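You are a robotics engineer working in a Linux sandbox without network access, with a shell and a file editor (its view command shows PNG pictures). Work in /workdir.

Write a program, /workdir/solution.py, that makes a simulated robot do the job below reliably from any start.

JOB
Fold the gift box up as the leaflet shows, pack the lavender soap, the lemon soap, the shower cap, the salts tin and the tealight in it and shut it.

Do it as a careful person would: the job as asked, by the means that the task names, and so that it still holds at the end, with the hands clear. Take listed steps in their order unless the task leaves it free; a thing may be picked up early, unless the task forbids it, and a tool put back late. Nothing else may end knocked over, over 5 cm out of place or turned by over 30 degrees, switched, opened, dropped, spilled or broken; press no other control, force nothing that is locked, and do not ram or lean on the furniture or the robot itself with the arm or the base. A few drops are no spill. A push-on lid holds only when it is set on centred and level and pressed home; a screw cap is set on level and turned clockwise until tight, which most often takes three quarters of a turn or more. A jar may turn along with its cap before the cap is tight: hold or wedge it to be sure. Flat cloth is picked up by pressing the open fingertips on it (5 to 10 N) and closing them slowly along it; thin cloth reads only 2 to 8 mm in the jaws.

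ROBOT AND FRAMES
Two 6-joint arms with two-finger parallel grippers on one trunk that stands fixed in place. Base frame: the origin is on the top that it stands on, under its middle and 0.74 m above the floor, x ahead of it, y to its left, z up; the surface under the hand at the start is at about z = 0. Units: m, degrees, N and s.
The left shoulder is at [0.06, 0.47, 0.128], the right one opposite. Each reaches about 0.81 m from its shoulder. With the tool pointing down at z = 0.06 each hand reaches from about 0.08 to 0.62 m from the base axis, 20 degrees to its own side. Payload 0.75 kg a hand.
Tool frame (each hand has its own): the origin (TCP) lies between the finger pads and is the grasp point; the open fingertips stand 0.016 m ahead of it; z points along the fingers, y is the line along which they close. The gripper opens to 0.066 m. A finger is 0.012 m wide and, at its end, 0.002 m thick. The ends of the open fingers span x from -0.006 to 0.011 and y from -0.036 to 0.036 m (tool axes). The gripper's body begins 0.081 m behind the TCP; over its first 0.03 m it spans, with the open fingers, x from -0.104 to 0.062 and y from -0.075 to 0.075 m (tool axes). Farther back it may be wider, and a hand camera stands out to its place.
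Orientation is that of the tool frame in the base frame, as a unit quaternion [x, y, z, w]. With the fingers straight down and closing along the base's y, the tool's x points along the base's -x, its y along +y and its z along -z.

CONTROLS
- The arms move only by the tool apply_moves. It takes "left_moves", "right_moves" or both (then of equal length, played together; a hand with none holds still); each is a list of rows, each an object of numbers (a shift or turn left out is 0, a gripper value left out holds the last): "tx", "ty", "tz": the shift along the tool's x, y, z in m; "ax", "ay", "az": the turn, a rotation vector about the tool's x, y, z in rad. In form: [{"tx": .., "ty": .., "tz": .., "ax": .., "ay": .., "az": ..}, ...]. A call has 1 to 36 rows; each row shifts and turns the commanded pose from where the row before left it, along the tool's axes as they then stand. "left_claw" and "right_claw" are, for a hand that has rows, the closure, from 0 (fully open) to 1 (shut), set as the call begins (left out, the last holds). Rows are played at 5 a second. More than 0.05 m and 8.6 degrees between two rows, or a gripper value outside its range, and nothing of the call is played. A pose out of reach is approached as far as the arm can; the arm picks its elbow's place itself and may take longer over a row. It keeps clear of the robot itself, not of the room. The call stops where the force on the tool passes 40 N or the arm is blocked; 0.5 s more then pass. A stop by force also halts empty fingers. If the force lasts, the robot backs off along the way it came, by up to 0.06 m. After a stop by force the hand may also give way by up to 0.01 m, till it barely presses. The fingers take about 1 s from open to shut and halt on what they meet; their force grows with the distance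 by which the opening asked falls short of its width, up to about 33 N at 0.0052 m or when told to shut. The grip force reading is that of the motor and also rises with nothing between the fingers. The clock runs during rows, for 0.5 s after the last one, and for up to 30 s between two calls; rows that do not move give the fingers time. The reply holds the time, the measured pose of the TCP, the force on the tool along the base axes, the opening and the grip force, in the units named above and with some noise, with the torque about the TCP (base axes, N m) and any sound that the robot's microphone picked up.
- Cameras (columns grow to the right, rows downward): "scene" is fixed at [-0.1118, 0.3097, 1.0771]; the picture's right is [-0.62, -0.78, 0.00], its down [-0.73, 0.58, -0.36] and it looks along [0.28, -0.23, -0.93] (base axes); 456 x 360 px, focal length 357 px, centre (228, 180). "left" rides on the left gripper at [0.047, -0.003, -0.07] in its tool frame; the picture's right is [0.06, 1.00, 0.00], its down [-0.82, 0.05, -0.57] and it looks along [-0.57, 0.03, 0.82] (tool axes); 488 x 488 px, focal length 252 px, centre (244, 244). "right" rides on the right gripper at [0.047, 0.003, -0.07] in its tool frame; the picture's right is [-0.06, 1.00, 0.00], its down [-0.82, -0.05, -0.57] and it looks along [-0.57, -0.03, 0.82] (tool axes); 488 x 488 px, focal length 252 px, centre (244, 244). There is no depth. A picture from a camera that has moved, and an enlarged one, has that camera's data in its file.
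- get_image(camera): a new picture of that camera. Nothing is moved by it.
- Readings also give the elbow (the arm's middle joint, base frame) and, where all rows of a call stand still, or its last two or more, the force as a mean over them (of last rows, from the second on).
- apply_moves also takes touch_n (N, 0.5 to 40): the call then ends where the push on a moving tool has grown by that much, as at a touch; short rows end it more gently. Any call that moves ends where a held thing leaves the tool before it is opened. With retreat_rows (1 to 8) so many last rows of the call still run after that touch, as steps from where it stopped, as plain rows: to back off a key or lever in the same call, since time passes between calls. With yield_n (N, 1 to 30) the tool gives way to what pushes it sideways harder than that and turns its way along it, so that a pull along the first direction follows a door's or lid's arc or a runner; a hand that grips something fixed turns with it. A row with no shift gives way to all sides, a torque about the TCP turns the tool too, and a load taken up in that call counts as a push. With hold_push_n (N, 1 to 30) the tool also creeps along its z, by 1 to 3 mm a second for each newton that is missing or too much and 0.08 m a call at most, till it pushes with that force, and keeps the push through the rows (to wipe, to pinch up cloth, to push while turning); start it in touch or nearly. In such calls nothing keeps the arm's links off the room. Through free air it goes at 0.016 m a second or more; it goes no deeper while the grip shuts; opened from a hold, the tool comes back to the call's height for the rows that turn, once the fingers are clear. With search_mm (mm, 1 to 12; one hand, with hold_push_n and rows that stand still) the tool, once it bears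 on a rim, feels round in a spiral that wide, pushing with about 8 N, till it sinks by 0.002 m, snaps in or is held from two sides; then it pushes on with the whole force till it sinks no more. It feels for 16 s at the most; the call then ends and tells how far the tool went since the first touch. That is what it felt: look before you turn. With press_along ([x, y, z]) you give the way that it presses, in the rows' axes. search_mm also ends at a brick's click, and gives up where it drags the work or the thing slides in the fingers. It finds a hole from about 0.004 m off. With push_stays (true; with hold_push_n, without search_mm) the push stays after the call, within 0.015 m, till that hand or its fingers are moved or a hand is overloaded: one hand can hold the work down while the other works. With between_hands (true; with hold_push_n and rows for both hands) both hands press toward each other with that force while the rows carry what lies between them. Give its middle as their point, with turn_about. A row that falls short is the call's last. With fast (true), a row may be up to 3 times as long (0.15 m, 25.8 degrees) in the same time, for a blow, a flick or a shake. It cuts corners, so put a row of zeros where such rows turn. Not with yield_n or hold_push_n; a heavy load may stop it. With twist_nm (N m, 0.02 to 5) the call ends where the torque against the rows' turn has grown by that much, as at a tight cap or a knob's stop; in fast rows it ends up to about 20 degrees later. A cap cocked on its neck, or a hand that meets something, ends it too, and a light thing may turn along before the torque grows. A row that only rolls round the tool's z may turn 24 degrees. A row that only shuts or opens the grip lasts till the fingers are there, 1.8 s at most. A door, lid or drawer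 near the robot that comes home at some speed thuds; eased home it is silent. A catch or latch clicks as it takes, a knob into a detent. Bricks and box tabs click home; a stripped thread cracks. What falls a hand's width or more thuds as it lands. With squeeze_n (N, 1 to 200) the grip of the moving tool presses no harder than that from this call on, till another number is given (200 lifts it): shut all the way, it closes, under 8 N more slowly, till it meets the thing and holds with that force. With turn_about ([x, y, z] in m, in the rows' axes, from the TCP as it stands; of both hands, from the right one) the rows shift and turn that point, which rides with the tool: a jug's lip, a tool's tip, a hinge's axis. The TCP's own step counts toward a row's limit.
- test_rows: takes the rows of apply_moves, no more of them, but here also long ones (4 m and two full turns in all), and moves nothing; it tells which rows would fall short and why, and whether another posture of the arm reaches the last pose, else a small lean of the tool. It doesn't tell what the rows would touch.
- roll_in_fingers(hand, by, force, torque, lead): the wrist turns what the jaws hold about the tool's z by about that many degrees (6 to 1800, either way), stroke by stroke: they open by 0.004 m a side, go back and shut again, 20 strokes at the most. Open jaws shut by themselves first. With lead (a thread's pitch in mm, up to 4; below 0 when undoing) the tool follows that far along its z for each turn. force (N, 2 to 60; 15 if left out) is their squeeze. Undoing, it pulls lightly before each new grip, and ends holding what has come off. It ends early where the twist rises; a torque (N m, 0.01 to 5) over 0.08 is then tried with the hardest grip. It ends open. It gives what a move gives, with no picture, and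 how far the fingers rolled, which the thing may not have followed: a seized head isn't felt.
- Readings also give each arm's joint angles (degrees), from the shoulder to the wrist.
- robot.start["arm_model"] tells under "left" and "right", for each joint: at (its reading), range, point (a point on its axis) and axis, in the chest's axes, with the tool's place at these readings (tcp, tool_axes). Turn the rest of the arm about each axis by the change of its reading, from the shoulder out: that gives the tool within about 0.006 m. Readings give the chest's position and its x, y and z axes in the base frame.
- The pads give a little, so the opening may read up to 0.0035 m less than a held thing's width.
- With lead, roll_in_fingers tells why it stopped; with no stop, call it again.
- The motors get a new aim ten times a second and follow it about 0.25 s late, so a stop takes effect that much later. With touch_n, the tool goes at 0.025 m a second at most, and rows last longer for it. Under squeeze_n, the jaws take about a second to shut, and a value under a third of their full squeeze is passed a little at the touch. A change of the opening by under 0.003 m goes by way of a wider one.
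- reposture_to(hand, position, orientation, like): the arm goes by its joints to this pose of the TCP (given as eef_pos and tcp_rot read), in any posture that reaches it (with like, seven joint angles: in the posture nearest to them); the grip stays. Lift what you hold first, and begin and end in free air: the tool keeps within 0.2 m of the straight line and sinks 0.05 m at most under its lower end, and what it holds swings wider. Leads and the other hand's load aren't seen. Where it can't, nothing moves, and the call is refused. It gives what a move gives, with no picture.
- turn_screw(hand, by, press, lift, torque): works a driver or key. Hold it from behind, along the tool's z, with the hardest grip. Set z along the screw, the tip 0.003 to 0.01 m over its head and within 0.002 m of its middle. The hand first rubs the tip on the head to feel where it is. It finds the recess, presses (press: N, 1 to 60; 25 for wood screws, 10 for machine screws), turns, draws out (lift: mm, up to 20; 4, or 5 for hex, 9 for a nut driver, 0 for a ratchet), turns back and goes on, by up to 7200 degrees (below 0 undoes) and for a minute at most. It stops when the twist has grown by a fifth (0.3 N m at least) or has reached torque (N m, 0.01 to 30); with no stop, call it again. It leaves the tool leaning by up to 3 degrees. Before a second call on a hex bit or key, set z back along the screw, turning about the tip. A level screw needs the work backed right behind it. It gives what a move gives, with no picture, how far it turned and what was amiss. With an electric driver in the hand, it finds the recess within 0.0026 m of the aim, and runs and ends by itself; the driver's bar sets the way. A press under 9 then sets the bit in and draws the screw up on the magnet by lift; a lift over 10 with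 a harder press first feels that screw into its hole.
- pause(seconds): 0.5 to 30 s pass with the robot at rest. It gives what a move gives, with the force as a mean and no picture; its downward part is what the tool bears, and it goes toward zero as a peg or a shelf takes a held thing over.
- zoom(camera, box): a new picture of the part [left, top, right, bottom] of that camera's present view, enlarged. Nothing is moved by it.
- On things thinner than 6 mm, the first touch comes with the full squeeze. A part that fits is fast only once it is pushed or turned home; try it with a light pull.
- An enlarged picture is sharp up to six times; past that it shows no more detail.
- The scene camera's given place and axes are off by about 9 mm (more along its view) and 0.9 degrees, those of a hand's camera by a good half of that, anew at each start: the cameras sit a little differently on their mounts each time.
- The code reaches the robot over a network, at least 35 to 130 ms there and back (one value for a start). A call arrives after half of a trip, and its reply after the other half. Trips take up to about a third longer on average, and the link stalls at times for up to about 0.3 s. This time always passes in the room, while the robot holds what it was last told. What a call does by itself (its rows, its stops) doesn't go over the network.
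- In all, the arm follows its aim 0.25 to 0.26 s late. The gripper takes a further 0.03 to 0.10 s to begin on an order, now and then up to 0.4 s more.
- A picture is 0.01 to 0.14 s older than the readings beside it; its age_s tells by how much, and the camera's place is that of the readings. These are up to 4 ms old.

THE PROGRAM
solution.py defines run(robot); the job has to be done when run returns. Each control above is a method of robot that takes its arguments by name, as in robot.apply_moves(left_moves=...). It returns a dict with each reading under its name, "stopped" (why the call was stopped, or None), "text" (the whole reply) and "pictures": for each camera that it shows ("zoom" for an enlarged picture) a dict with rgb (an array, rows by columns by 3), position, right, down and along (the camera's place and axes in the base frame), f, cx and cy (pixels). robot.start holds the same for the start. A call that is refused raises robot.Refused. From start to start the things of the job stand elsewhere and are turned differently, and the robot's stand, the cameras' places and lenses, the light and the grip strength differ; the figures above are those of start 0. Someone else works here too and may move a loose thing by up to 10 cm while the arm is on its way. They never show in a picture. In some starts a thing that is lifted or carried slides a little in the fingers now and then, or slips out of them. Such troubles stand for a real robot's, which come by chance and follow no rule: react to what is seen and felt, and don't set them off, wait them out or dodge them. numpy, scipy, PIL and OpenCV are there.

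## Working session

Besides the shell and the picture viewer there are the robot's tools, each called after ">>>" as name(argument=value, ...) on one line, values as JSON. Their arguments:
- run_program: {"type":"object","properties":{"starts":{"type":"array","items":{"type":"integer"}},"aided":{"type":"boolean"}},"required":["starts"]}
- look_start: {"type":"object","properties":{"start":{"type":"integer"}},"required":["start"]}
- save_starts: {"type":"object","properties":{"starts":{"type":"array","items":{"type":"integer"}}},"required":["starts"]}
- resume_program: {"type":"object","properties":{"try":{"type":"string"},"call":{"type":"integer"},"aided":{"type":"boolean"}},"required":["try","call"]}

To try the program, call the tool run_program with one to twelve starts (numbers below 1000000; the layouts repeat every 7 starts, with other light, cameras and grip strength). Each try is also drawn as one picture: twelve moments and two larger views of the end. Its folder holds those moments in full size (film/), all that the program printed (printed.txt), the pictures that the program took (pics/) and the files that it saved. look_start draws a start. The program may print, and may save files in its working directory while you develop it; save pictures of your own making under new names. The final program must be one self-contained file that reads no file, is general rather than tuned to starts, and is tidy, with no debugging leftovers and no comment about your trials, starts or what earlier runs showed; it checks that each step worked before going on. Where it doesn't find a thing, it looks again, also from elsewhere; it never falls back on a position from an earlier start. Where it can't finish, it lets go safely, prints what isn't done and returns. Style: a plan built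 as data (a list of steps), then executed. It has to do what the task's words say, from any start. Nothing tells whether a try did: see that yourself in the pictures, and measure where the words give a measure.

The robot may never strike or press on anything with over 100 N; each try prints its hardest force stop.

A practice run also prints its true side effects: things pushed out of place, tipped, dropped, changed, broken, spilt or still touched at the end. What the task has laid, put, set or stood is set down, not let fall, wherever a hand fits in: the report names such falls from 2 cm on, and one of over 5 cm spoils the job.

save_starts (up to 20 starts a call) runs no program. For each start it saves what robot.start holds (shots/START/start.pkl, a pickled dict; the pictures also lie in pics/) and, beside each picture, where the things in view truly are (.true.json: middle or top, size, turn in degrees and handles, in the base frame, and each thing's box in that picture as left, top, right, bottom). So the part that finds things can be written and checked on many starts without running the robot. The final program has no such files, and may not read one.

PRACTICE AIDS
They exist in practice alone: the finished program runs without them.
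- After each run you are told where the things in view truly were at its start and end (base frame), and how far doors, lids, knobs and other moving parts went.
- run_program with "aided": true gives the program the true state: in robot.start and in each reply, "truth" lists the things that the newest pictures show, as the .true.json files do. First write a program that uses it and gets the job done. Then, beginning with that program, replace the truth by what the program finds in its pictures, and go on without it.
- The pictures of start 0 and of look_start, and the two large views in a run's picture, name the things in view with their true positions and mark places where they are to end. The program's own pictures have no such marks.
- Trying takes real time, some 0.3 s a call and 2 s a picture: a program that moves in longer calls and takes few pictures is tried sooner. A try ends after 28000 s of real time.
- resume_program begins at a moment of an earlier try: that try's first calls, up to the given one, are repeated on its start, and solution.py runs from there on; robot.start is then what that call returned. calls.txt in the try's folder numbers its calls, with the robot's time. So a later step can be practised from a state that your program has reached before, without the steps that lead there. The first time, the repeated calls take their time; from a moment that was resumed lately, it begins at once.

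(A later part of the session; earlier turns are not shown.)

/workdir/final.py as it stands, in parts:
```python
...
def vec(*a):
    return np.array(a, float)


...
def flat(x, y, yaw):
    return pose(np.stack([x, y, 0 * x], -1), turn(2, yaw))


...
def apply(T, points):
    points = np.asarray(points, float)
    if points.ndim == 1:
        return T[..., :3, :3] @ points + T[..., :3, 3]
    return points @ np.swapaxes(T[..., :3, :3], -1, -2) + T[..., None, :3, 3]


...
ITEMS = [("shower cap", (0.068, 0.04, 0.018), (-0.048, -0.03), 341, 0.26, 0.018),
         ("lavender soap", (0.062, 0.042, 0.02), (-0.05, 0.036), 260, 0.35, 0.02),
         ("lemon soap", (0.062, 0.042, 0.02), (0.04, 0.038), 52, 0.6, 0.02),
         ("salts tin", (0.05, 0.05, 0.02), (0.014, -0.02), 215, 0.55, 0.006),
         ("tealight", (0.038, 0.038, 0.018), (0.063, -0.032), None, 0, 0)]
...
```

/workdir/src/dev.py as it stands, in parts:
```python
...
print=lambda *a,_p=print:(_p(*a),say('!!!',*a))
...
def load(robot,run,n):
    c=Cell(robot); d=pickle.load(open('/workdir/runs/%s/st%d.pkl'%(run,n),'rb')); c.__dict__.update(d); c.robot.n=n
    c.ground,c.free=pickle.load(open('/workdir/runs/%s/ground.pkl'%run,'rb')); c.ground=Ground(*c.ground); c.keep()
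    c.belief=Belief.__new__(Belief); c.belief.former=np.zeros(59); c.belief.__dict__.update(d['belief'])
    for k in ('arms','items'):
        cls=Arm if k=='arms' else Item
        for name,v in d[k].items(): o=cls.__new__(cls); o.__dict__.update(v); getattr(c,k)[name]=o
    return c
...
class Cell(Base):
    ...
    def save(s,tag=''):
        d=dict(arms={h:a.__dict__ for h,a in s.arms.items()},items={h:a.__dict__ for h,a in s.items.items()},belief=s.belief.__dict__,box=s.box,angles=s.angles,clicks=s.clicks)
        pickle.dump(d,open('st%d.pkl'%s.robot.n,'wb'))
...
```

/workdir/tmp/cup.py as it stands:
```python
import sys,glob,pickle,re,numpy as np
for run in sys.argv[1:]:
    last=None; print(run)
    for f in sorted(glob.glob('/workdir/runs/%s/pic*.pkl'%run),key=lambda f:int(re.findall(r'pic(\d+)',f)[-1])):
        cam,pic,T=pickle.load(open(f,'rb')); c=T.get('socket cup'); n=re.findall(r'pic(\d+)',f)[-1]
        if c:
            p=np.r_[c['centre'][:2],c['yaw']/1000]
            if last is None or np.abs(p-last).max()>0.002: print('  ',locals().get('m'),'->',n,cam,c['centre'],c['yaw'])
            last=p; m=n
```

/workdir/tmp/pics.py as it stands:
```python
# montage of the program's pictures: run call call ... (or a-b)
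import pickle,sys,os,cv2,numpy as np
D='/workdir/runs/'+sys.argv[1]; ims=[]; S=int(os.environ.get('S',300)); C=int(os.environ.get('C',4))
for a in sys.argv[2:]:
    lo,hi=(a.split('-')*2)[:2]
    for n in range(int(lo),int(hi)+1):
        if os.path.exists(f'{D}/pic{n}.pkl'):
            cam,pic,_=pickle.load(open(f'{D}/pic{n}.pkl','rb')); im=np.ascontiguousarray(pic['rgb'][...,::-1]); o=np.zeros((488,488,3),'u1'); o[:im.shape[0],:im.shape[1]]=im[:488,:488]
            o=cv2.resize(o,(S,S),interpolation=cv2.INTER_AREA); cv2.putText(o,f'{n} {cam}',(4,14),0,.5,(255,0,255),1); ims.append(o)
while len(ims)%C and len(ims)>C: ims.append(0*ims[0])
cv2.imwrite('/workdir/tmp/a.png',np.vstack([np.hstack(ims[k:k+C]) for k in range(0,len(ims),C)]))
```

```bash
cd /workdir && cat > tmp/ends.py <<'E'
import sys,glob
from PIL import Image, ImageDraw
ds=sorted(glob.glob('/workdir/runs/%s_*'%sys.argv[1])); W=4 if len(ds)>3 else len(ds); out=Image.new('RGB',(400*W,316*((len(ds)+W-1)//W)))
for k,d in enumerate(ds):
    f=sorted(glob.glob(d+'/film/*'))
    im=Image.open(f[-1] if len(sys.argv)<3 else f[int(sys.argv[2])]).convert('RGB').resize((400,316)); ImageDraw.Draw(im).text((3,3),d[-9:],fill='red'); out.paste(im,(400*(k%W),316*(k//W)))
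out.save('/workdir/tmp/a.png')
E
ls runs/084_start8/film; python3 tmp/cup.py 084_start9; grep -n -v -e '^  [0-9]' runs/084_start8/log.txt | cut -c1-170 | awk '/STEP pack/{f=1} f'
```

```text
00_0s.png
01_95s.png
02_237s.png
03_438s.png
04_597s.png
05_722s.png
06_898s.png
07_954s.png
08_1017s.png
09_1139s.png
10_1170s.png
11_1328s.png
084_start9
   None -> 2 left [0.32, -0.11, 0.018] -98.0
   144 -> 205 left [0.345, -0.111, 0.018] -117.0
404:STEP pack the five items 349
405: * 350 scene x1 0.96 box 205 -124 6 e(0 -2 0.0) 0s
406:PART lavender soap pack 350 t773 real1114  box 205 -124 6 e(0 -2 0.0)
408:GRASP lavender soap left to 152 -94
410: * sees True 0.97 lav(-2 -2 0 -0)
419:SEARCH lavender soap lav(68 -174 0 70)
430:  found 0.86 lav(-1 -2 0 0)
431:!!! pack the five items: stopped in row 10 (left hand): the held thing left the tool; the commanded pose is now the measured one
432: * 386 scene x1 0.96 box 204 -127 6 e(0 -2 0.1) 0s
433:PART lavender soap pack 386 t854 real1191  box 204 -127 6 e(0 -2 0.1)
434:GRASP lavender soap left to 151 -97
436: * sees True 0.96 lav(-2 -3 0 -1)
441: * 393 left x1 0.89 box 205 -128 6 e(1 -3 -0.1) 0s
442: * sees True 0.84 lav(3 -3 -3 -0)
447: * sees True 0.88 lav(0 -4 0 -0)
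448: * 399 scene x1 0.95 box 203 -129 6 e(-1 -3 0.0) 0s
449:GRASP tealight left to -150 270
451: * sees True 1.00 tea(-2 -2 0 0)
456: * 407 left x2 0.97 box 204 -129 6 e(0 -3 0.0) 1s
457: * sees True 0.60 tea(-6 -2 -12 0)
462: * sees True 1.00 tea(-1 -4 0 0)
464: * 415 right x2 0.95 box 203 -128 6 e(-1 -2 -0.2) 1s
467:SLIDE to 185 -87 6
469: * 419 scene x1 0.93 box 189 -92 5 e(-2 -3 -0.7) 0s
470:SLIDE to 176 -50 5
473: * 423 right x2 0.96 box 180 -58 5 e(-2 -3 -0.9) 1s
474:PART salts tin pack 423 t924 real1262  box 180 -58 5 e(-2 -3 -0.9)
475:GRASP salts tin left to 196 -76
477: * sees True 0.99 sal(0 -3 0 0)
483: * 431 left x1 0.86 box 181 -58 5 e(-1 -3 -0.6) 0s
484: * sees True 0.95 sal(-1 -3 0 0)
489: * sees True 0.99 sal(0 -4 0 0)
490: * 437 scene x1 0.91 box 181 -56 6 e(-1 -1 -0.1) 0s
491:PART shower cap pack 437 t954 real1292  box 181 -56 6 e(-1 -1 -0.1)
492:PULL shower cap 197 509
494: * sees True 0.96 sho(-2 -3 0 1)
501: * sees True 0.95 sho(-1 -4 0 1)
502:  pulled 283 531
503:GRASP shower cap left to 136 -91
505: * sees True 0.77 sho(-2 -5 0 0)
510: * 454 left x2 0.93 box 180 -56 5 e(-2 -1 -0.5) 1s
511: * sees True 0.98 sho(-1 -3 -2 -0)
516: * sees True 0.96 sho(0 -3 0 0)
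517: * 460 scene x1 0.94 box 180 -59 6 e(-3 -1 -0.4) 0s
520: * 464 right x2 0.89 box 181 -58 6 e(-2 0 -0.2) back ear+=93~1(88.9) 1s
525:SLIDE to 177 -72 -5
528: * 468 scene x1 0.95 box 186 -77 -2 e(-1 -1 -0.4) 0s
529:SLIDE to 174 -75 -18
532: * 470 scene x1 0.97 box 191 -80 -12 e(-1 -2 0.2) 0s
533:SLIDE to 164 -75 -30
538: * 473 right x1 0.71 box 165 -74 -29 e(1 0 -0.3) 0s
539:PART lemon soap pack 473 t1028 real1376  box 165 -74 -29 e(1 0 -0.3)
540:PULL lemon soap 106 324
542: * sees True 0.97 lem(-2 -3 0 -0)
549: * sees True 0.97 lem(-2 -2 0 1)
550:  pulled 123 266
551:GRASP lemon soap left to 218 -60
553: * sees True 1.00 lem(-2 -2 0 1)
559: * 490 left x1 0.83 box 163 -76 -29 e(-1 -2 -0.4) 0s
560: * sees True 0.98 lem(-1 -2 -3 0)
565: * sees True 0.94 lem(-1 -3 0 -1)
566: * 496 scene x1 0.97 box 163 -75 -30 e(-1 -1 -0.6) 0s
569: * 500 right x2 0.93 box 163 -77 -29 e(-1 -3 -0.2) 1s
574:SLIDE to 164 -25 -23
579: * 505 right x1 0.71 box 165 -26 -23 e(0 0 -0.1) 0s
580:PART tealight pack 505 t1089 real1435  box 165 -26 -23 e(0 0 -0.1)
581:GRASP tealight left to 211 -80
583: * sees True 0.98 tea(-1 -4 0 0)
589: * 513 left x1 0.85 box 166 -26 -23 e(1 0 -0.0) 0s
590: * sees True 0.93 tea(-1 -2 -5 0)
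595: * sees True 1.00 tea(-1 -3 0 0)
597: * sees True 0.91 sho(0 -3 0 -0)
598: * sees True 0.84 lav(0 -2 0 1)
599: * sees True 0.59 lem(-1 -3 0 -1)
600: * sees True 0.96 sal(0 -4 0 0)
601: * sees False -0.00 tea(-2 -5 0 0)
604: * sees True 1.00 tea(-2 -3 0 0)
605:STEP raise the back wall and shut the lid 524
606: * 525 scene x1 0.94 box 164 -28 -23 e(-1 -2 -0.1) 0s
609: * 529 right x2 0.92 box 164 -29 -23 e(-1 -3 0.2) 1s
614:SLIDE to 144 -67 -27
617: * 533 scene x1 0.93 box 147 -67 -27 e(-1 -3 -0.2) 0s
618:SLIDE to 128 -100 -30
623: * 537 right x2 0.91 box 131 -97 -31 e(-1 -3 -0.6) 1s
626: * 541 left x1 0.90 box 131 -97 -30 e(-1 -3 -0.5) 0s
627:PART back crease_back 541 t1186 real1527 left box 131 -97 -30 e(-1 -3 -0.5)
637: * 551 left x1 0.88 box 131 -93 -30 e(0 2 -0.9) 1s
638:RESULT back 17.5~2.5 19.1 lid=-0(-1.1) OK
639: * 552 scene x1 0.90 box 129 -98 -29 e(-2 -3 -0.4) 0s
643: * 556 left x1 0.95 box 130 -96 -29 e(-1 -1 -0.4) 0s
644:PART lid raise_lid 556 t1221 real1567 left box 130 -96 -29 e(-1 -1 -0.4)
652: * 563 right x1 0.95 box 131 -97 -30 e(1 -2 -0.5) back=93~2(90.5) lid=11~3(14.0) 2s
659: * 571 right x1 0.91 box 130 -97 -29 e(0 -2 -0.1) 2s
661:RESULT lid 31.8~1.6 32.6 back=47(90.5) OK
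662: * 573 scene x1 0.98 box 129 -98 -30 e(-1 -3 -0.7) 0s
665: * 576 left x1 0.94 box 129 -97 -30 e(-1 -2 -0.7) 0s
666:PART lid tuck_lid 576 t1271 real1639 left box 129 -97 -30 e(-1 -2 -0.7)
671: * 581 right x1 0.91 box 129 -97 -30 e(-1 -1 -0.7) 0s
684: * 592 right x1 0.95 box 129 -95 -30 e(-1 0 0.3) 1s
686:RESULT lid 85.4~1.2 85.8 back=88(87.1) OK
687:!!! The box is folded, packed and shut.
```

View /workdir/runs/084_start8/film.png

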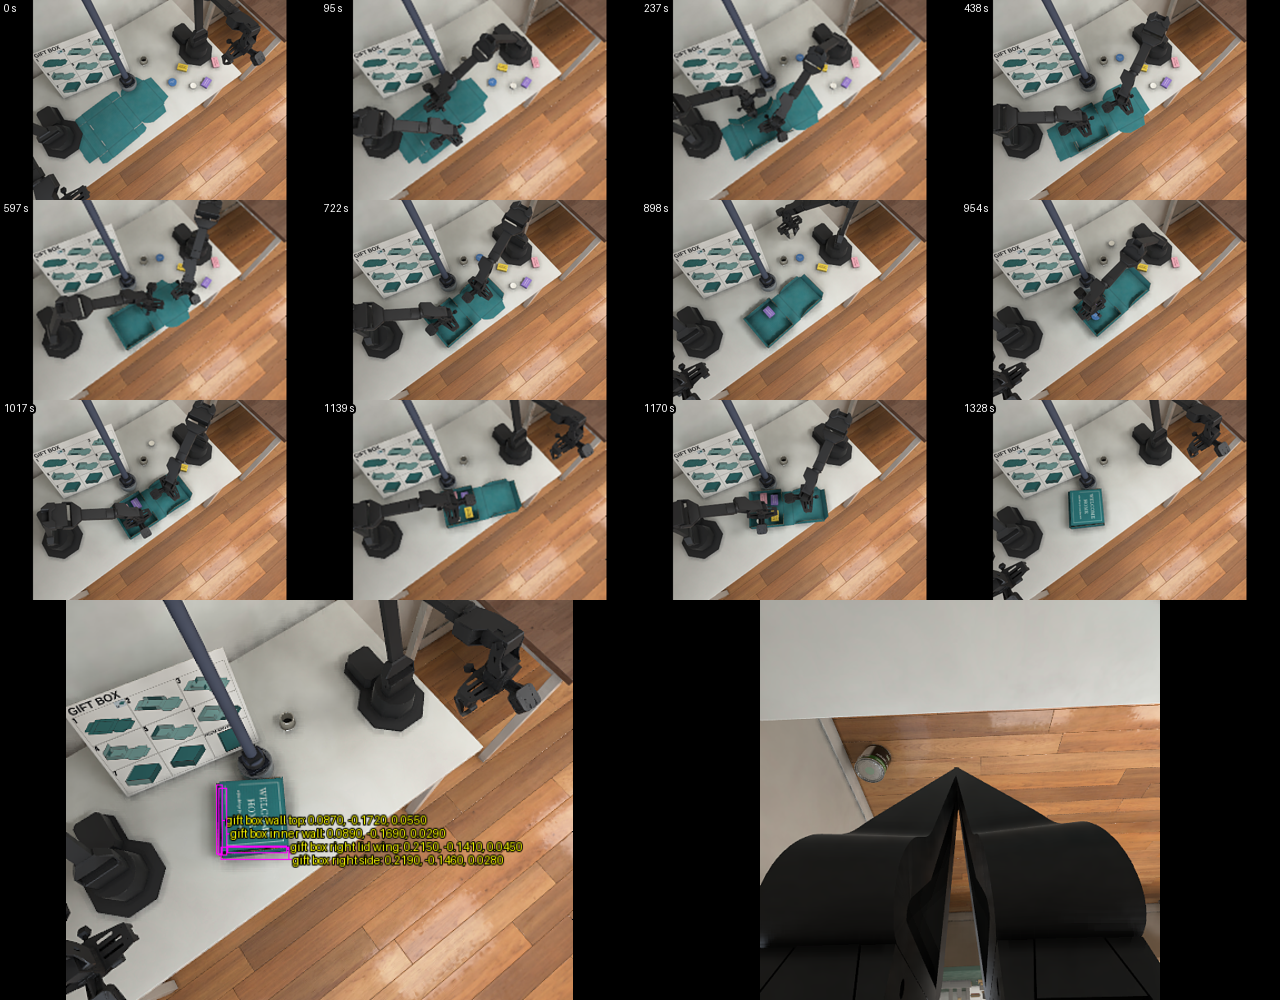

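```bash
cd /workdir && tail -24 runs/084_start8/log.txt | cut -c1-120; echo; tail -22 runs/084_start12/log.txt | cut -c1-120; grep -h 'lid' runs/084_start8/printed.txt | head -3; S=500 C=3 python3 tmp/pics.py 084_start8 581-581 592-592 513-524
```

```text
  577 r t1273 at 2 -100 33 err 1.6 1 -1.5 F 1 -1 -1 w0.2    
  578 l t1277 at 6 72 55 err 3.3 2.1 -2.6 F -3 3 0 w65.3    
  579 r t1279 at 0 -142 130 err 0.3 -2.2 -4.7 F -1 0 -3 w0.2    
  580 r t1281 at 0 -142 132 err -0.5 -2.2 -2.9 F 0 0 -1 w65.9    
 * 581 right x1 0.91 box 129 -97 -30 e(-1 -1 -0.7) 0s
  582 r t1283 at 1 -142 132 err 0.2 -1.1 -1.9 F 0 0 -1 w0.0    
  583 r t1285 at 0 -92 108 err -0.2 -2.4 -3.2 F 0 0 1 w0.0    
  584 r t1288 at 0 -75 95 err -0.2 0.4 -1.1 F 0 -4 2 w0.0    
  584 l t1288 at 7 71 55 err 3.8 1.4 -0.4 F 2 3 2 w65.8    
  585 r t1290 at 1 -83 56 err 1.4 -0.5 -2.3 F 0 -3 1 w0.0    
  585 l t1290 at 7 70 43 err 4.3 0.8 -0.7 F 1 2 4 w66.0    
  586 r t1292 at 0 -61 107 err -0.1 -1.4 -2.1 F 0 -1 -1 w0.0    
  587 r t1294 at -3 -53 73 err -2.7 6.3 13.2 F -1 2 21 w0.0    
  587 l t1294 at 7 69 39 err 4.3 0.7 1 F 0 1 3 w66.0    
  588 l t1296 at 4 104 98 err 1.4 -0.7 0.1 F 2 -2 0 w65.6    
  590 r t1307 at 0 -135 145 err 0.4 -3 -4.7 F 1 0 -3 w0.0    
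  591 r t1309 at 1 -134 147 err 1.3 -1.8 -2.3 F 0 0 0 w65.5    
 * 592 right x1 0.95 box 129 -95 -30 e(-1 0 0.3) 1s
  593 r t1312 at -1 -134 149 err -0.7 -1.5 -1.7 F 0 0 0 w0.0    
RESULT lid 85.4~1.2 85.8 back=88(87.1) OK
!!! The box is folded, packed and shut.
  594 l t1315 at 2 103 165 err -1.6 -0.2 -2.8 F 0 0 -2 w65.6    
  595 l t1319 at -134 570 268 err -5.1 -6.3 5.7 F 2 1 1 w65.6    
  597 r t1328 at 331 -235 265 err -4.4 4.9 2.7 F -1 0 -1 w0.0    

  546 l t1286 at -2 -136 138 err -1.8 1 1.3 F 1 1 -1 w0.0    
  547 l t1288 at -1 -137 137 err -1.3 0 0.6 F -2 -1 0 w65.9    
 * 548 left x1 0.94 box 199 8 145 e(2 -1 -0.5) lid=59~2(56.8) 0s
  549 l t1290 at 0 -133 137 err -1.4 0.3 0 F 0 1 -2 w0.0    
  550 l t1292 at -2 -80 129 err -2 -1 -0.4 F 2 -2 0 w0.0    
  551 l t1294 at -3 -66 116 err -2.6 0.6 2 F -1 -3 1 w0.0    
  551 r t1294 at 3 68 63 err -0.3 -1.2 7 F -1 3 4 w66.0    
  552 l t1296 at -1 -79 61 err -1.2 -0.1 1.6 F 2 -2 0 w0.0    
  552 r t1296 at 2 67 44 err -0.6 -1.4 5 F 0 1 7 w66.0    
  553 l t1298 at -3 -56 110 err -2.6 1 -2.1 F 1 -1 0 w0.0    
  554 l t1300 at 2 -58 58 err 1.8 -0.9 -4.8 F 0 -1 3 w0.0    
  554 r t1300 at 2 67 41 err -0.6 -2.2 3.2 F 0 1 0 w65.8    
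  555 r t1303 at 2 106 96 err -0.9 1.1 -1.6 F -1 0 -2 w65.8    
  557 l t1314 at 0 -128 151 err -0.3 1.4 -1.2 F 1 1 -2 w0.0    
  558 l t1315 at -1 -129 152 err -1.1 0.3 -0.4 F 0 0 -2 w65.9    
 * 559 left x1 0.87 box 200 8 144 e(2 -2 -0.7) 2s
  560 l t1319 at -1 -127 154 err -0.9 1.4 0.7 F -1 0 0 w0.3    
RESULT lid 90.1~1.7 93.9 back=90(87.7) OK
!!! The box is folded, packed and shut.
  561 r t1321 at 2 106 171 err -0.8 0.3 3.6 F 0 -2 -1 w65.8    
  562 l t1327 at 184 -431 261 err -2.8 2.9 -0.7 F -1 0 0 w0.3    
  563 r t1332 at -361 328 268 err 1.3 -0.8 6 F -1 -1 0 w65.8    
```

View /workdir/tmp/a.png

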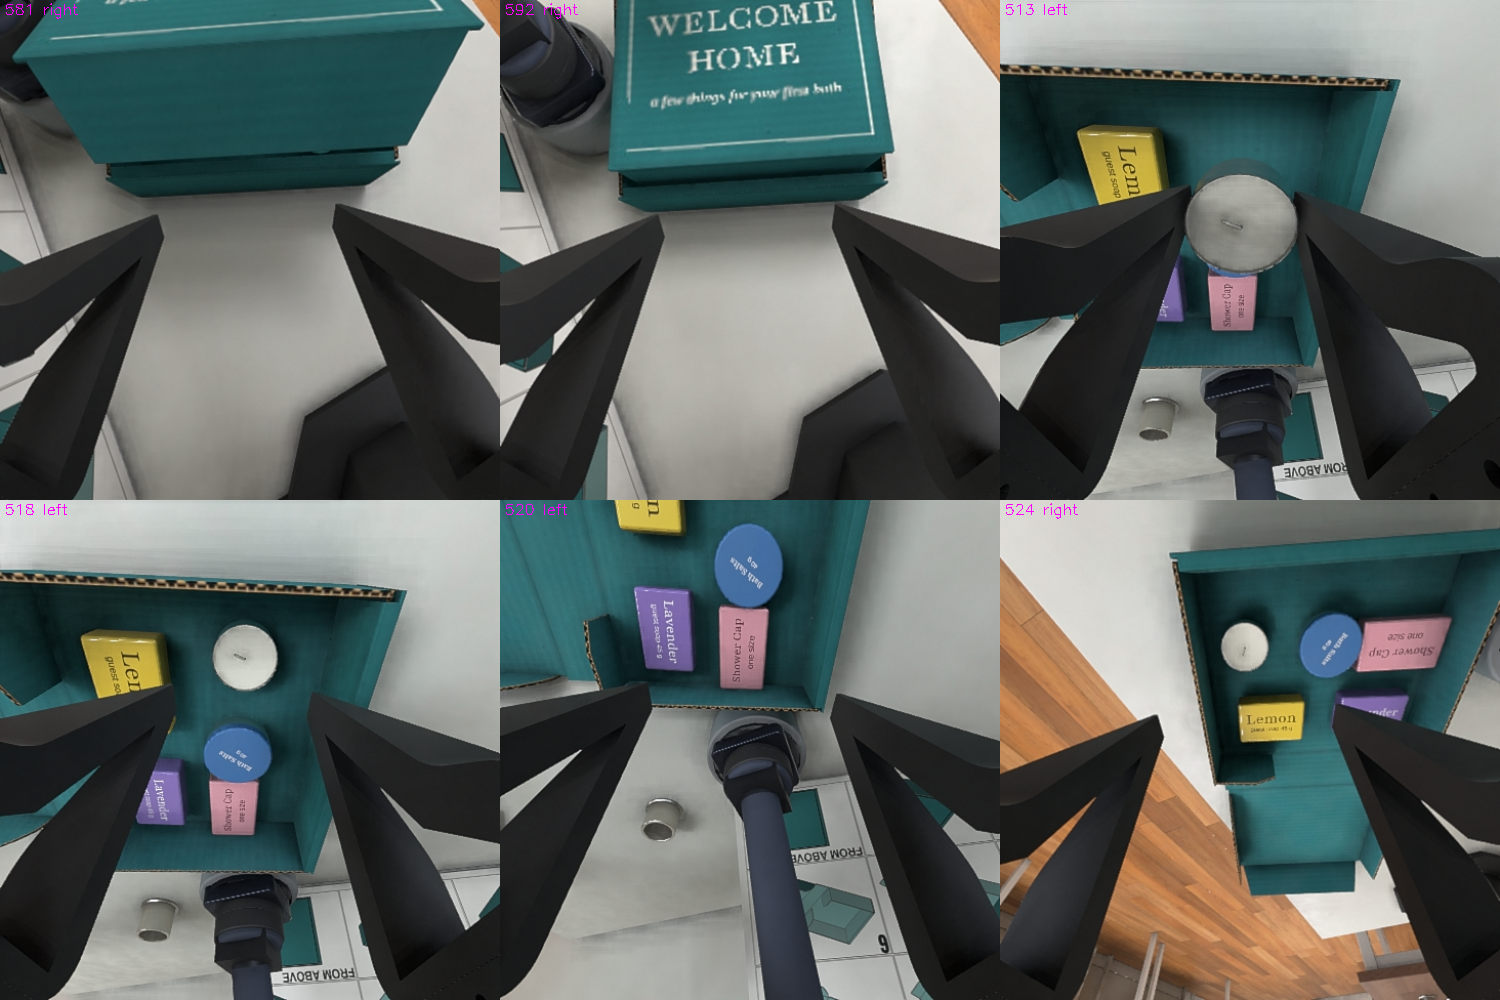

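```bash
cd /workdir && cat > tmp/inbox.py <<'E'
import sys,glob,pickle,re,numpy as np
sys.path.insert(0,'/workdir'); from final import *
for run in sys.argv[1:]:
    print(run); last={}; B=None
    for f in sorted(glob.glob('/workdir/runs/%s/pic*.pkl'%run),key=lambda f:int(re.findall(r'pic(\d+)',f)[-1])):
        cam,pic,T=pickle.load(open(f,'rb')); b=T.get('gift box'); n=re.findall(r'pic(\d+)',f)[-1]
        if not b: continue
        B=np.linalg.inv(flat(*vec(*b['centre'][:2],b['yaw'])))
        for name,*_ in ITEMS:
            if name in T:
                p=apply(B,vec(*T[name]['centre']))*1000
                if abs(p[0])<110 and abs(p[1])<100 and (name not in last or np.abs(p-last[name]).max()>2.5): print('  ',n,name,p.round(),round((T[name]['yaw']-b['yaw']+90)%180-90)); last[name]=p
E
python3 tmp/inbox.py 084_start8 084_start9 084_start12 084_start14;  S=500 C=3 python3 tmp/pics.py 084_start8 551-576
```

```text
084_start8
   393 lavender soap [-47.  38.  62.] 0
   398 lavender soap [-48.  37.  13.] 0
   422 lavender soap [-52.  40.  13.] -1
   431 salts tin [  8. -21.  83.] 46
   436 salts tin [  9. -21.  13.] 47
   453 shower cap [-56. -24.  57.] 0
   459 shower cap [-49. -26.  12.] 0
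   470 shower cap [-65. -25.  12.] -2
   470 salts tin [ -6. -24.  13.] 55
   473 salts tin [ -7. -27.  13.] 56
   490 lemon soap [42. 48. 78.] -1
   495 lemon soap [43. 41. 13.] -1
   513 tealight [ 60. -30.  95.] 58
   518 tealight [ 65. -29.  12.] 58
   533 shower cap [-65. -20.  12.] 0
   533 lavender soap [-51.  43.  13.] -3
   533 salts tin [ -6. -22.  13.] 56
   533 tealight [ 64. -35.  12.] 59
   536 shower cap [-66. -16.  12.] -1
   536 lavender soap [-51.  46.  13.] -3
   536 salts tin [ -6. -19.  13.] 56
   536 tealight [ 63. -42.  12.] 61
   563 salts tin [ -4. -23.  13.] 53
   592 shower cap [-65. -20.  12.] 1
084_start9
   558 lavender soap [-51.  34.  84.] 0
   564 lavender soap [-46.  34.  13.] 0
   572 lemon soap [40. 37. 84.] 0
   577 lemon soap [41. 38. 13.] 0
   585 salts tin [  9. -22. 100.] -78
   590 salts tin [ 14. -22.  13.] -78
   598 tealight [ 62. -34.  84.] -79
   603 tealight [ 64. -32.  12.] -79
   628 shower cap [-43. -30.  71.] 0
   634 shower cap [-49. -30.  12.] 0
   645 shower cap [-49. -25.  12.] 1
   645 lavender soap [-46.  40.  13.] 1
   645 lemon soap [40. 44. 13.] 0
   645 salts tin [ 13. -17.  13.] -78
   645 tealight [ 64. -37.  12.] -79
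   648 shower cap [-49. -20.  12.] 1
   648 lavender soap [-47.  44.  13.] 1
   648 lemon soap [39. 47. 13.] 0
   648 salts tin [ 14. -11.  13.] -78
   648 tealight [ 63. -46.  12.] -76
   683 shower cap [-48. -23.  12.] 2
084_start12
   415 shower cap [-42. -29.  83.] 1
   421 shower cap [-47. -31.  12.] 0
   429 lavender soap [-51.  36.  78.] 0
   434 lavender soap [-52.  37.  13.] 0
   442 lemon soap [43. 37. 79.] 0
   447 lemon soap [40. 40. 13.] 0
   455 salts tin [ 15. -19.  79.] -90
   460 salts tin [ 14. -18.  13.] -90
   479 tealight [ 63. -30.  79.] -38
   485 tealight [ 59. -29.  12.] -35
   497 tealight [ 56. -29.  12.] -36
   512 salts tin [ 10. -15.  13.] -90
   517 salts tin [ 13. -15.  13.] -90
   530 salts tin [ 16. -23.  13.] -89
   530 tealight [ 58. -31.  12.] -32
084_start14
   408 lavender soap [-49.  35.  83.] 0
   414 lavender soap [-46.  34.  13.] 1
   422 lemon soap [42. 37. 75.] 0
   427 lemon soap [42. 39. 13.] 0
   435 salts tin [ 18. -18.  79.] -64
   440 salts tin [ 15. -22.  13.] -64
   448 tealight [ 63. -29.  81.] -44
   453 tealight [ 63. -29.  12.] -44
   514 lavender soap [-45.  39.  13.] -1
   514 tealight [ 61. -26.  12.] -44
   517 lavender soap [-44.  41.  13.] -3
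   526 shower cap [-44. -27.  76.] 1
   531 shower cap [-44. -31.  22.] 0
   544 shower cap [-44. -27.  22.] 2
   544 salts tin [ 14. -19.  13.] -64
   544 tealight [ 62. -31.  12.] -47
   547 shower cap [-42. -23.  22.] 4
   547 salts tin [ 14. -16.  13.] -64
   547 tealight [ 65. -37.  12.] -51
   557 lavender soap [-45.  45.  13.] -4
   560 shower cap [-40. -18.  22.] 6
   560 salts tin [ 16. -13.  13.] -64
   560 tealight [ 66. -34.  12.] -50
   580 shower cap [-38. -21.  12.] 5
   580 salts tin [ 23. -13.  13.] -67
   595 salts tin [ 23. -16.  13.] -66
```

View /workdir/tmp/a.png

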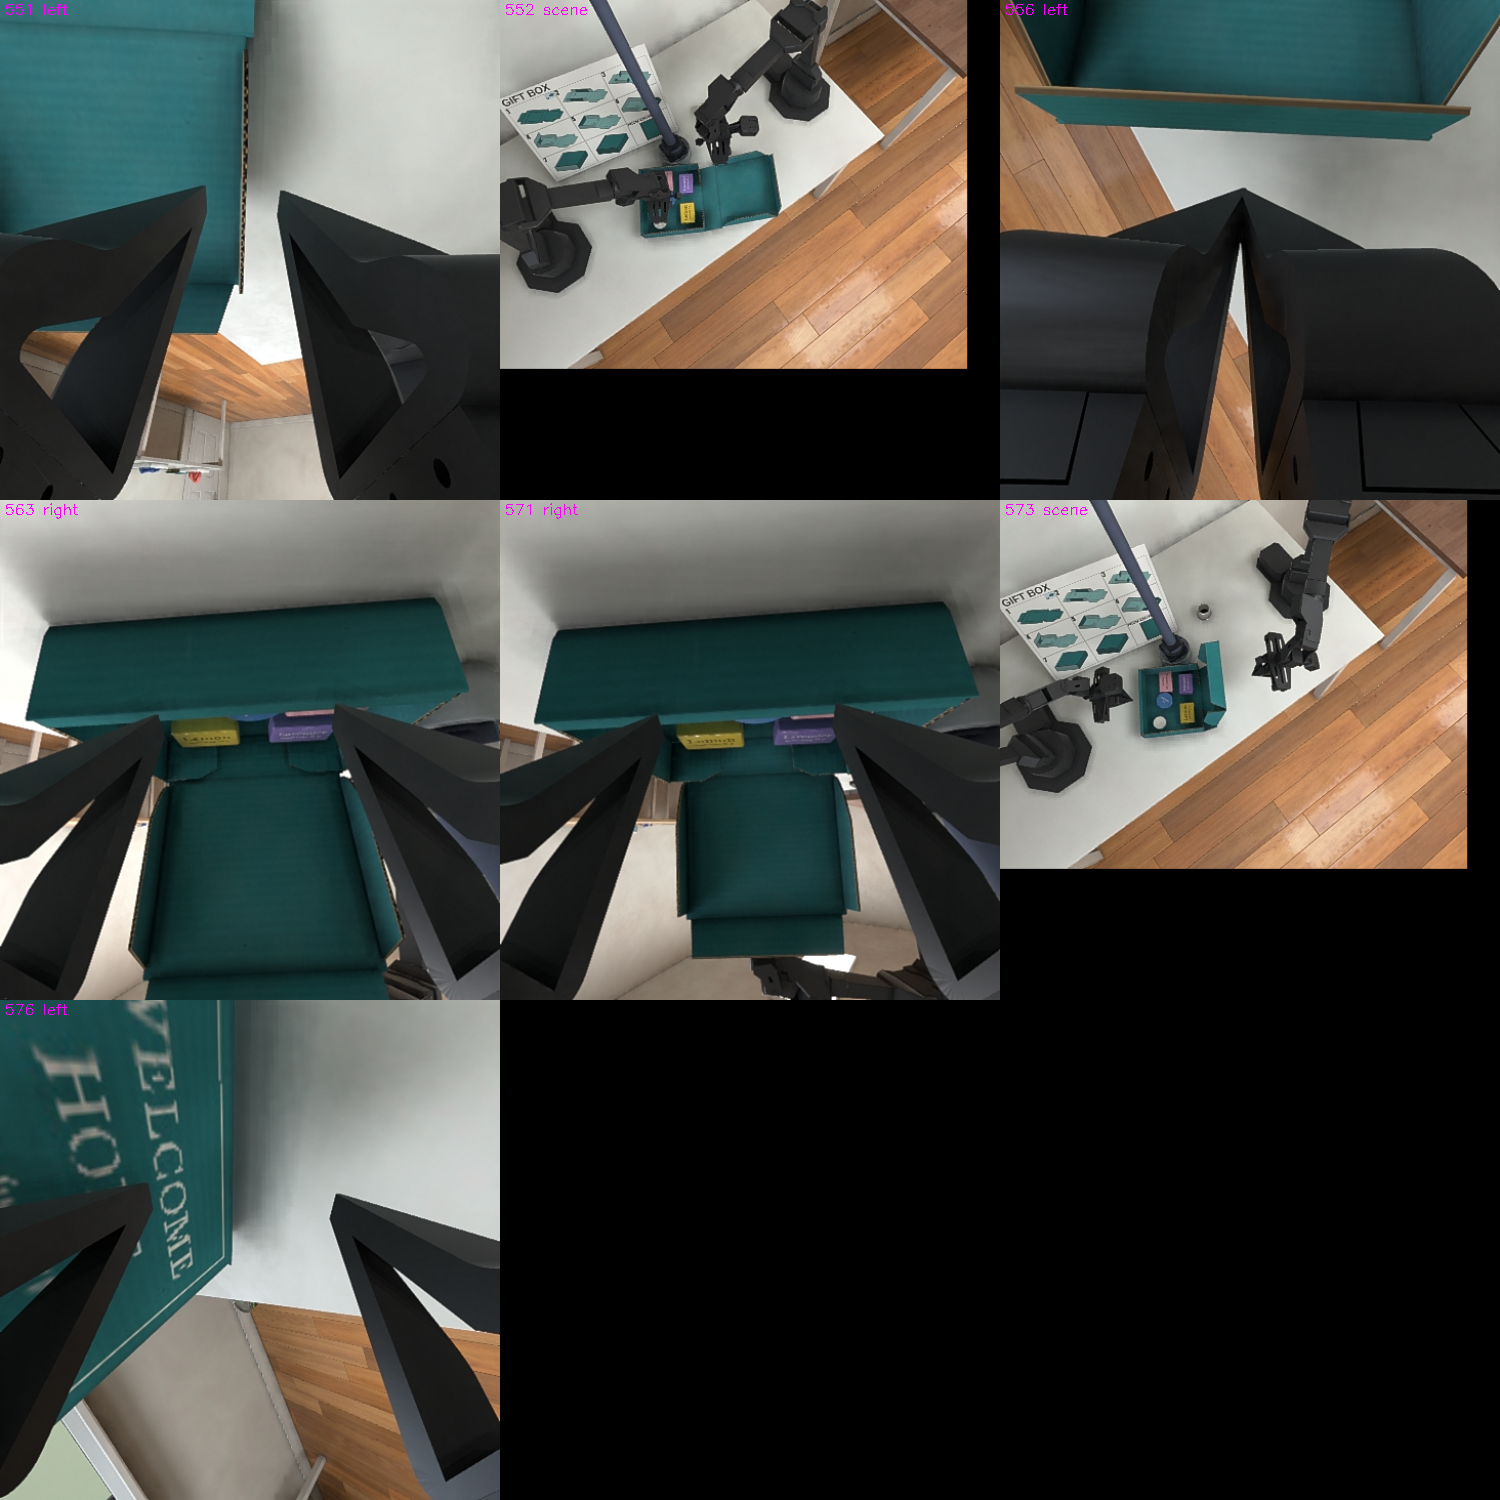

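```bash
cd /workdir && awk '/RESULT side- /{f=1} f{print} /STEP turn the/{exit}' runs/084_start9/log.txt | cut -c1-118 | grep -v -e sees | awk '!/^  [0-9]+ r/ || /F.* -?[0-9]* -?[0-9]* [1-9][0-9] w/' | head -150
```

```text
RESULT side- 84.2~1.9 84.5 OK
 * 72 scene x1 0.98 box 109 211 157 e(1 3 0.9) 0s
  73 l t187 at 18 75 37 err 0 0 -2.4 F -1 2 -2 w0.2    
GRASP lemon soap right to 310 -230
 * 81 right x2 0.98 box 108 212 157 e(0 2 0.9) 1s
  88 l t219 at 0 -1 37 err -0.2 -1.1 -1.4 F -1 0 -2 w0.2    
 * 90 left x2 0.98 box 109 211 157 e(1 1 0.8) 1s
  91 l t222 at 0 -2 2 err 0.4 -1.9 -0.7 F 2 0 5 w0.2    
  92 l t223 at 0 -2 2 err 0.3 -1.8 -0.7 F 1 -2 11 w0.2    
SLIDE to 104 175 157
  93 l t226 at -4 10 3 err -2.1 4.8 0.2 F 1 -2 0 w0.2    
  94 l t227 at -2 7 40 err -0.2 1.1 2.1 F 0 1 -3 w0.2    
 * 96 left x2 0.96 box 109 209 157 e(1 1 0.7) 1s
  97 l t235 at 133 71 35 err -0.5 -0.7 -2.8 F 0 2 -2 w66.1    
 * 99 left x1 0.94 box 110 211 157 e(2 3 0.6) 0s
PART side+ fold_flap 99 t240 real319 left box 110 211 157 e(2 3 0.6)
  102 l t245 at 130 68 2 err 0.9 -3.5 -1 F 2 -4 2 w66.1    
  103 l t247 at 120 70 3 err -1.5 -2.3 -0.2 F 8 -3 0 w66.1    
  103 r t247 at -23 76 3 err -2.5 0.9 -2.2 F -5 -3 19 w0.1    
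  104 l t248 at 120 70 2 err -1.5 -2.1 -0.5 F 7 -5 0 w66.1    
  105 l t249 at 120 70 5 err -1.3 -1.8 -1.2 F 7 0 -2 w66.1    
  106 l t250 at 120 71 6 err -1.1 -0.9 -0.1 F 1 1 -1 w66.1    
  107 l t252 at 133 72 6 err 0 -0.1 -0.3 F 0 1 0 w66.1    
  108 l t254 at 130 69 2 err 1.2 -2.6 -0.9 F 2 -2 8 w66.1    
  109 l t256 at 120 69 2 err -1.3 -2.4 -0.5 F 9 0 0 w66.1    
  109 r t256 at -22 76 3 err -2.2 0.9 -2.2 F -6 3 26 w0.1    
  110 l t258 at 120 70 2 err -1.3 -2 -0.7 F 11 -7 3 w66.1    
  111 l t260 at 109 70 40 err -1.2 -2 -0.5 F 8 1 -2 w66.1    
 * 112 left x1 0.92 box 109 212 157 e(2 3 0.6) 1s
  113 l t263 at 129 71 32 err -0.6 -1.5 0.4 F 0 1 0 w66.1    
  113 r t263 at -23 77 3 err -2.1 0.9 -2.1 F 1 -5 14 w0.1    
  114 l t265 at 116 72 6 err -2 0.3 1.7 F 4 -3 0 w66.1    
  114 r t265 at -23 77 3 err -2.1 1 -2.1 F -1 -2 15 w0.1    
  115 l t267 at 98 71 39 err 9.8 -0.5 -8.6 F 13 9 -20 w66.2    
  116 l t269 at 113 71 39 err 6.2 -0.9 -3.8 F 7 1 -8 w27.4    
  117 l t272 at 68 74 22 err 15.4 1.3 -0.9 F 20 0 0 w28.8    
  119 l t286 at 107 72 80 err 2 -0.4 1.2 F 0 0 -1 w26.0    
 * 121 left x2 0.98 box 141 220 168 e(3 4 1.0) side+=24~1(23.8) front ear+=-20~15(-1.2) back ear+=-1~1(0.2) 10s
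PEEK side+
  124 l t307 at 188 59 137 err 2.5 -0.7 -0.8 F 0 0 0 w66.3    
 * 125 left x1 0.91 box 135 218 168 e(3 5 0.7) front ear+=-20~15(-1.2) 2s
RESULT side+ 22.0~1.2 23.7 NOT DONE
 * 126 scene x1 0.97 box 132 217 168 e(0 4 0.9) front ear+=-20~15(-1.2) 1s
GRASP salts tin right to 410 -170
SEARCH salts tin sal(-38 9 0 0)
  found 0.86 sal(5 3 0 0)
GRASP salts tin right to 390 -170
 * 139 right x2 0.98 box 132 216 168 e(0 3 0.9) front ear+=-20~15(-1.2) 1s
  145 l t339 at 134 71 39 err 0 -0.8 0.8 F 0 1 -1 w66.3    
 * 147 left x1 0.85 box 133 217 168 e(1 4 1.0) front ear+=-20~15(-1.2) 0s
PART side+ fold_flap 147 t343 real487 left box 133 217 168 e(1 4 1.0)
  150 l t348 at 114 75 7 err -3.9 2.9 3.3 F 1 1 0 w66.3    
  150 r t348 at -21 77 2 err -1 1.7 -3.2 F -1 7 12 w0.0    
  151 l t350 at 96 72 41 err 8.1 0.5 -7.5 F 11 5 -16 w66.4    
  152 l t351 at 109 72 39 err 1.9 -0.1 -3.6 F 6 5 -10 w27.2    
  153 l t354 at 62 74 23 err 9.5 1.5 -0.2 F 14 0 0 w28.3    
  155 l t368 at 105 74 80 err 0.5 1.7 1.3 F 0 0 -2 w26.6    
 * 157 left x2 0.96 box 170 237 -180 e(2 4 0.5) side+=25~2(23.8) back ear+=1~1(0.2) 8s
PEEK side+
  160 l t389 at 211 -1 141 err 1 -0.9 0.1 F -1 -1 0 w66.1    
 * 161 left x1 0.88 box 168 237 -180 e(5 6 0.2) front ear+=-20~15(-1.6) 1s
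RESULT side+ 23.2~1.0 23.8 NOT DONE
 * 162 scene x1 0.98 box 165 235 -180 e(2 4 0.2) front ear+=-3~8(-1.6) 1s
  163 l t397 at 133 34 37 err -0.8 0.8 -0.6 F 1 1 -1 w66.1    
 * 165 left x1 0.82 box 167 235 -180 e(4 4 0.3) 1s
PART side+ fold_flap 165 t403 real572 left box 167 235 -180 e(4 4 0.3)
  167 r t407 at -20 53 1 err -0.3 2.7 -2.6 F -1 -2 11 w0.0    
  168 l t409 at 115 34 6 err -2.2 1.2 1.8 F 3 0 1 w66.1    
  168 r t409 at -20 51 1 err -0.5 1.3 -2.6 F 1 1 16 w0.0    
  169 l t411 at 96 32 44 err 7.8 -0.4 -4.4 F 14 2 -12 w66.2    
  170 l t413 at 108 33 43 err 0.7 0 -0.1 F 3 0 -9 w27.0    
  171 l t416 at 64 34 23 err 11.7 1 -0.2 F 20 -3 0 w29.0    
  173 l t430 at 105 34 81 err -0.1 1.4 1.8 F 0 1 -1 w26.3    
 * 175 left x2 0.91 box 195 248 -173 e(2 3 0.5) side+=51~8(32.6) front ear+=-20~15(-2.5) back ear+=-15~8(0.2) 8s
PEEK side+
  178 l t451 at 166 0 168 err 1.5 0.4 0.8 F 0 1 0 w66.0    
 * 179 left x1 0.94 box 191 248 -173 e(5 6 0.4) side+=32~1(32.5) front ear+=-4~2(-2.5) back ear+=0~1(0.2) 2s
RESULT side+ 31.6~1.2 32.5 NOT DONE
 * 180 scene x1 0.98 box 188 246 -172 e(2 4 0.5) 0s
  182 l t469 at -58 4 42 err -2.4 4.2 3.7 F -1 1 1 w0.0    
 * 183 left x1 0.71 box 189 247 -172 e(3 5 0.6) 0s
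  184 l t471 at -54 -1 4 err 0.5 -0.7 0.9 F 2 -1 4 w0.0    
  185 l t472 at -55 0 4 err 0.2 -0.5 0.9 F 4 -3 8 w0.0    
SLIDE to 164 250 -172
  186 l t475 at -51 -5 4 err 0.8 -3.7 0.8 F -4 1 9 w0.0    
  187 l t476 at -53 0 42 err -2 1.2 4.4 F -1 2 0 w0.0    
 * 188 left x1 0.71 box 164 251 -171 e(3 4 0.2) 0s
  189 l t483 at 131 35 38 err -2.9 -1.8 0.3 F 0 -1 1 w65.5    
 * 191 left x1 0.91 box 162 250 -171 e(1 3 0.3) 0s
PART side+ fold_flap 191 t490 real679 left box 162 250 -171 e(1 3 0.3)
  193 r t493 at -22 53 1 err -1.5 2.8 -2.5 F 1 5 14 w0.0    
  194 l t495 at 112 37 3 err -5.1 0.3 -0.6 F 1 1 1 w65.5    
  194 r t495 at -22 52 1 err -1.5 2 -2.8 F -2 -6 15 w0.0    
  195 l t497 at 91 36 45 err 2.9 -1.2 -3 F 8 3 -7 w65.9    
  196 l t499 at 105 36 41 err -1.7 -1.2 -1.9 F 2 0 -4 w26.4    
  197 l t502 at 53 36 27 err 0.5 -0.7 4.4 F 5 -4 14 w25.8    
  199 l t516 at 106 36 78 err 1.2 -1.4 -1.1 F 1 1 -1 w26.0    
 * 200 left x1 0.95 box 170 252 -172 e(1 3 0.1) side+=97~0(97.8) back ear+=-23~1(-23.5) 2s
RESULT side+ 97.2~0.4 97.8 OK
STEP turn the four ears in 200
```

```bash
cd /workdir && awk '/PART front stand/{f=1} f{print} /RESULT front/{exit}' runs/084_start9/log.txt | cut -c1-150 | awk '!/^  [0-9]+ r/ || 1' | head -60; echo; grep -B14 -A22 '!!! pack' runs/084_start9/log.txt | cut -c1-130; echo; grep -B12 '!!! fold' runs/084_start14/log.txt | cut -c1-130;  grep -B8 -A12 SEARCH runs/084_start14/log.txt | cut -c1-130
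```

```text
  599 r t1346 at 65 -32 28 err 0.6 0.2 5.7 F 1 5 -1 w36.3    
  600 r t1347 at 66 -31 4 err 1 0.7 -3.5 F 0 -9 6 w36.3    
  601 r t1349 at 63 -33 15 err -1.6 -0.8 8.1 F 0 -4 -2 w48.4    
  602 r t1351 at 64 -32 80 err -0.4 -0.1 7.3 F 0 4 -1 w48.4    
 * sees True 1.00 tea(3 4 0 0)
 * 604 scene x1 0.92 box 180 59 172 e(1 4 0.7) 0s
PART shower cap pack 604 t1351 real1731  box 180 59 172 e(1 4 0.7)
PULL shower cap 221 -439
  605 r t1357 at -110 487 66 err 1.8 0.6 -4.7 F -1 -1 -1 w45.5    
 * sees True 0.84 sho(8 5 0 -0)
  607 r t1359 at -112 487 70 err 0 0.6 -1.1 F 0 0 -1 w10.8    
  608 r t1361 at -112 483 21 err 1.6 0.2 0.6 F 4 1 31 w0.1    
  609 r t1362 at -112 482 21 err 1.3 0 0.7 F 2 3 30 w0.1    
  610 r t1363 at -117 480 22 err 79.2 33.5 0.9 F -5 -3 3 w0.1 stopped in row 3 (right hand): the force on the tool passed its limi
!!! pack the five items: stopped in row 3 (right hand): the force on the tool passed its limit at 40 N (the readings are from afte
  611 r t1366 at -115 482 95 err 2.2 1.4 2.1 F 0 1 -1 w0.1    
 * 612 scene x1 0.96 box 180 59 171 e(1 4 0.4) 0s
PART shower cap pack 612 t1366 real1748  box 180 59 171 e(1 4 0.4)
PULL shower cap 224 -435
  613 r t1368 at -116 484 71 err 1.2 1.9 0.4 F -1 1 0 w45.0    
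 * sees True 0.81 sho(8 5 0 0)
  615 r t1370 at -119 482 73 err -1.7 0.3 1.7 F 1 1 -1 w0.2    
  616 r t1373 at -121 481 22 err 1 1.3 1.2 F 3 0 13 w0.2    
  617 r t1374 at -121 481 22 err 0.8 1.3 1.1 F 3 1 13 w0.2    
  618 r t1378 at -204 445 23 err 0.2 0.6 0.7 F 3 2 0 w0.2    
  619 r t1380 at -204 444 85 err 0.5 0.3 2.8 F -1 0 0 w0.2    
  620 r t1382 at -203 445 83 err 1.6 0.7 1.5 F 0 -1 1 w44.8    
 * sees True 0.64 sho(7 6 0 -0)
  pulled 285 -416
GRASP shower cap right to 232 82
  622 r t1387 at -173 456 66 err 2 0.9 1.2 F -2 -1 -1 w65.5    
 * sees True 0.95 sho(6 5 0 -0)
  624 r t1389 at -173 457 34 err 1.3 1.8 -0.6 F 1 1 0 w65.5    
  625 r t1391 at -173 456 5 err 1 0.4 -0.3 F 0 0 0 w65.5    
  626 r t1394 at -176 455 6 err -1.8 -0.6 1.5 F 0 -1 0 w39.2    
  627 r t1399 at -46 -30 67 err 1.8 0.2 -6 F -1 -8 0 w39.2    
 * 629 right x2 0.92 box 182 59 172 e(3 4 0.5) 3s

  290 l t675 at -50 208 10 err -4.7 -2.1 2 F -1 -3 15 w0.0    
  291 r t677 at 116 217 4 err -0.2 2.7 1.1 F -1 6 11 w65.5    
  292 r t679 at 109 215 4 err 0.5 1.3 1.3 F 9 3 11 w66.2    
  292 l t679 at -50 208 10 err -4.7 -2.1 2 F -7 3 29 w0.0    
  293 r t680 at 108 214 4 err -1 -0.1 1 F 6 6 9 w66.2    
  294 r t682 at 107 214 4 err -1.5 0.2 -1.5 F 10 0 -3 w66.2    
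  295 r t683 at 107 215 7 err -1.7 0.5 -0.4 F 8 -3 -3 w66.2    
  296 r t684 at 108 215 7 err -1.5 0.5 -0.2 F 1 2 -2 w66.2    
  297 r t685 at 119 213 6 err -1.2 -0.9 -0.9 F 0 2 0 w66.2    
  298 r t687 at 115 214 4 err -1.2 -0.2 1.3 F -2 4 16 w65.5    
  299 r t688 at 114 214 4 err 4.6 -0.1 1.1 F -2 2 2 w65.9 stopped in row 3 (left hand): the force on the tool passed its limit at 
  299 l t688 at -50 208 10 err -4.7 -2 2.2 F 0 0 0 w0.0 stopped in row 3 (left hand): the force on the tool passed its limit at 44
!!! fold the lid's wings and flap up: stopped in row 3 (left hand): the force on the tool passed its limit at 44 N (the readings a
  460 l t1029 at -54 -5 3 err 1.3 -4.3 -0.2 F 3 -10 16 w0.0    
SLIDE to 164 25 179
  461 l t1032 at -57 8 3 err -1.4 1.1 -0.2 F -1 -6 10 w0.0    
  462 l t1034 at -55 8 40 err 1 1.2 1.5 F -1 3 0 w0.0    
 * 464 left x2 0.88 box 165 25 177 e(-2 -1 1.2) 1s
PULL shower cap 219 -366
  465 r t1045 at -72 389 62 err 0 1.7 -5.6 F -1 0 0 w44.9    
 * sees False 0.07 sho(-38 39 0 7)
SEARCH shower cap sho(-38 39 0 7)
  471 l t1056 at -131 -271 304 err 4.3 2.1 5.1 F 2 0 -3 w66.0    
  474 r t1066 at -169 306 299 err -1.2 0.1 -0.7 F 0 1 0 w65.9    
  477 l t1071 at -39 -218 303 err 2.2 0.4 -0.6 F -2 2 3 w66.0    
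  479 r t1075 at -70 262 302 err -0.6 0.9 -1.9 F -2 -2 2 w65.9    
  481 l t1079 at 28 -194 303 err 0.9 0.2 -1.3 F -1 2 2 w66.0    
  483 r t1084 at 2 246 303 err 0 0.8 -1.2 F -1 -2 3 w65.9    
  486 l t1090 at -118 -115 299 err -0.2 -0.6 -0.6 F 3 -4 -4 w66.0    
  488 r t1095 at -132 150 300 err 0.9 0.2 1.3 F 0 1 -1 w65.9    
  490 l t1102 at -112 -452 267 err -2 -0.1 4.3 F -1 1 0 w66.0    
  491 r t1109 at -167 487 261 err -2.8 0.6 -1 F -3 0 2 w65.9    
  found 0.83 sho(5 0 0 -0)
  pulled 274 -416
```

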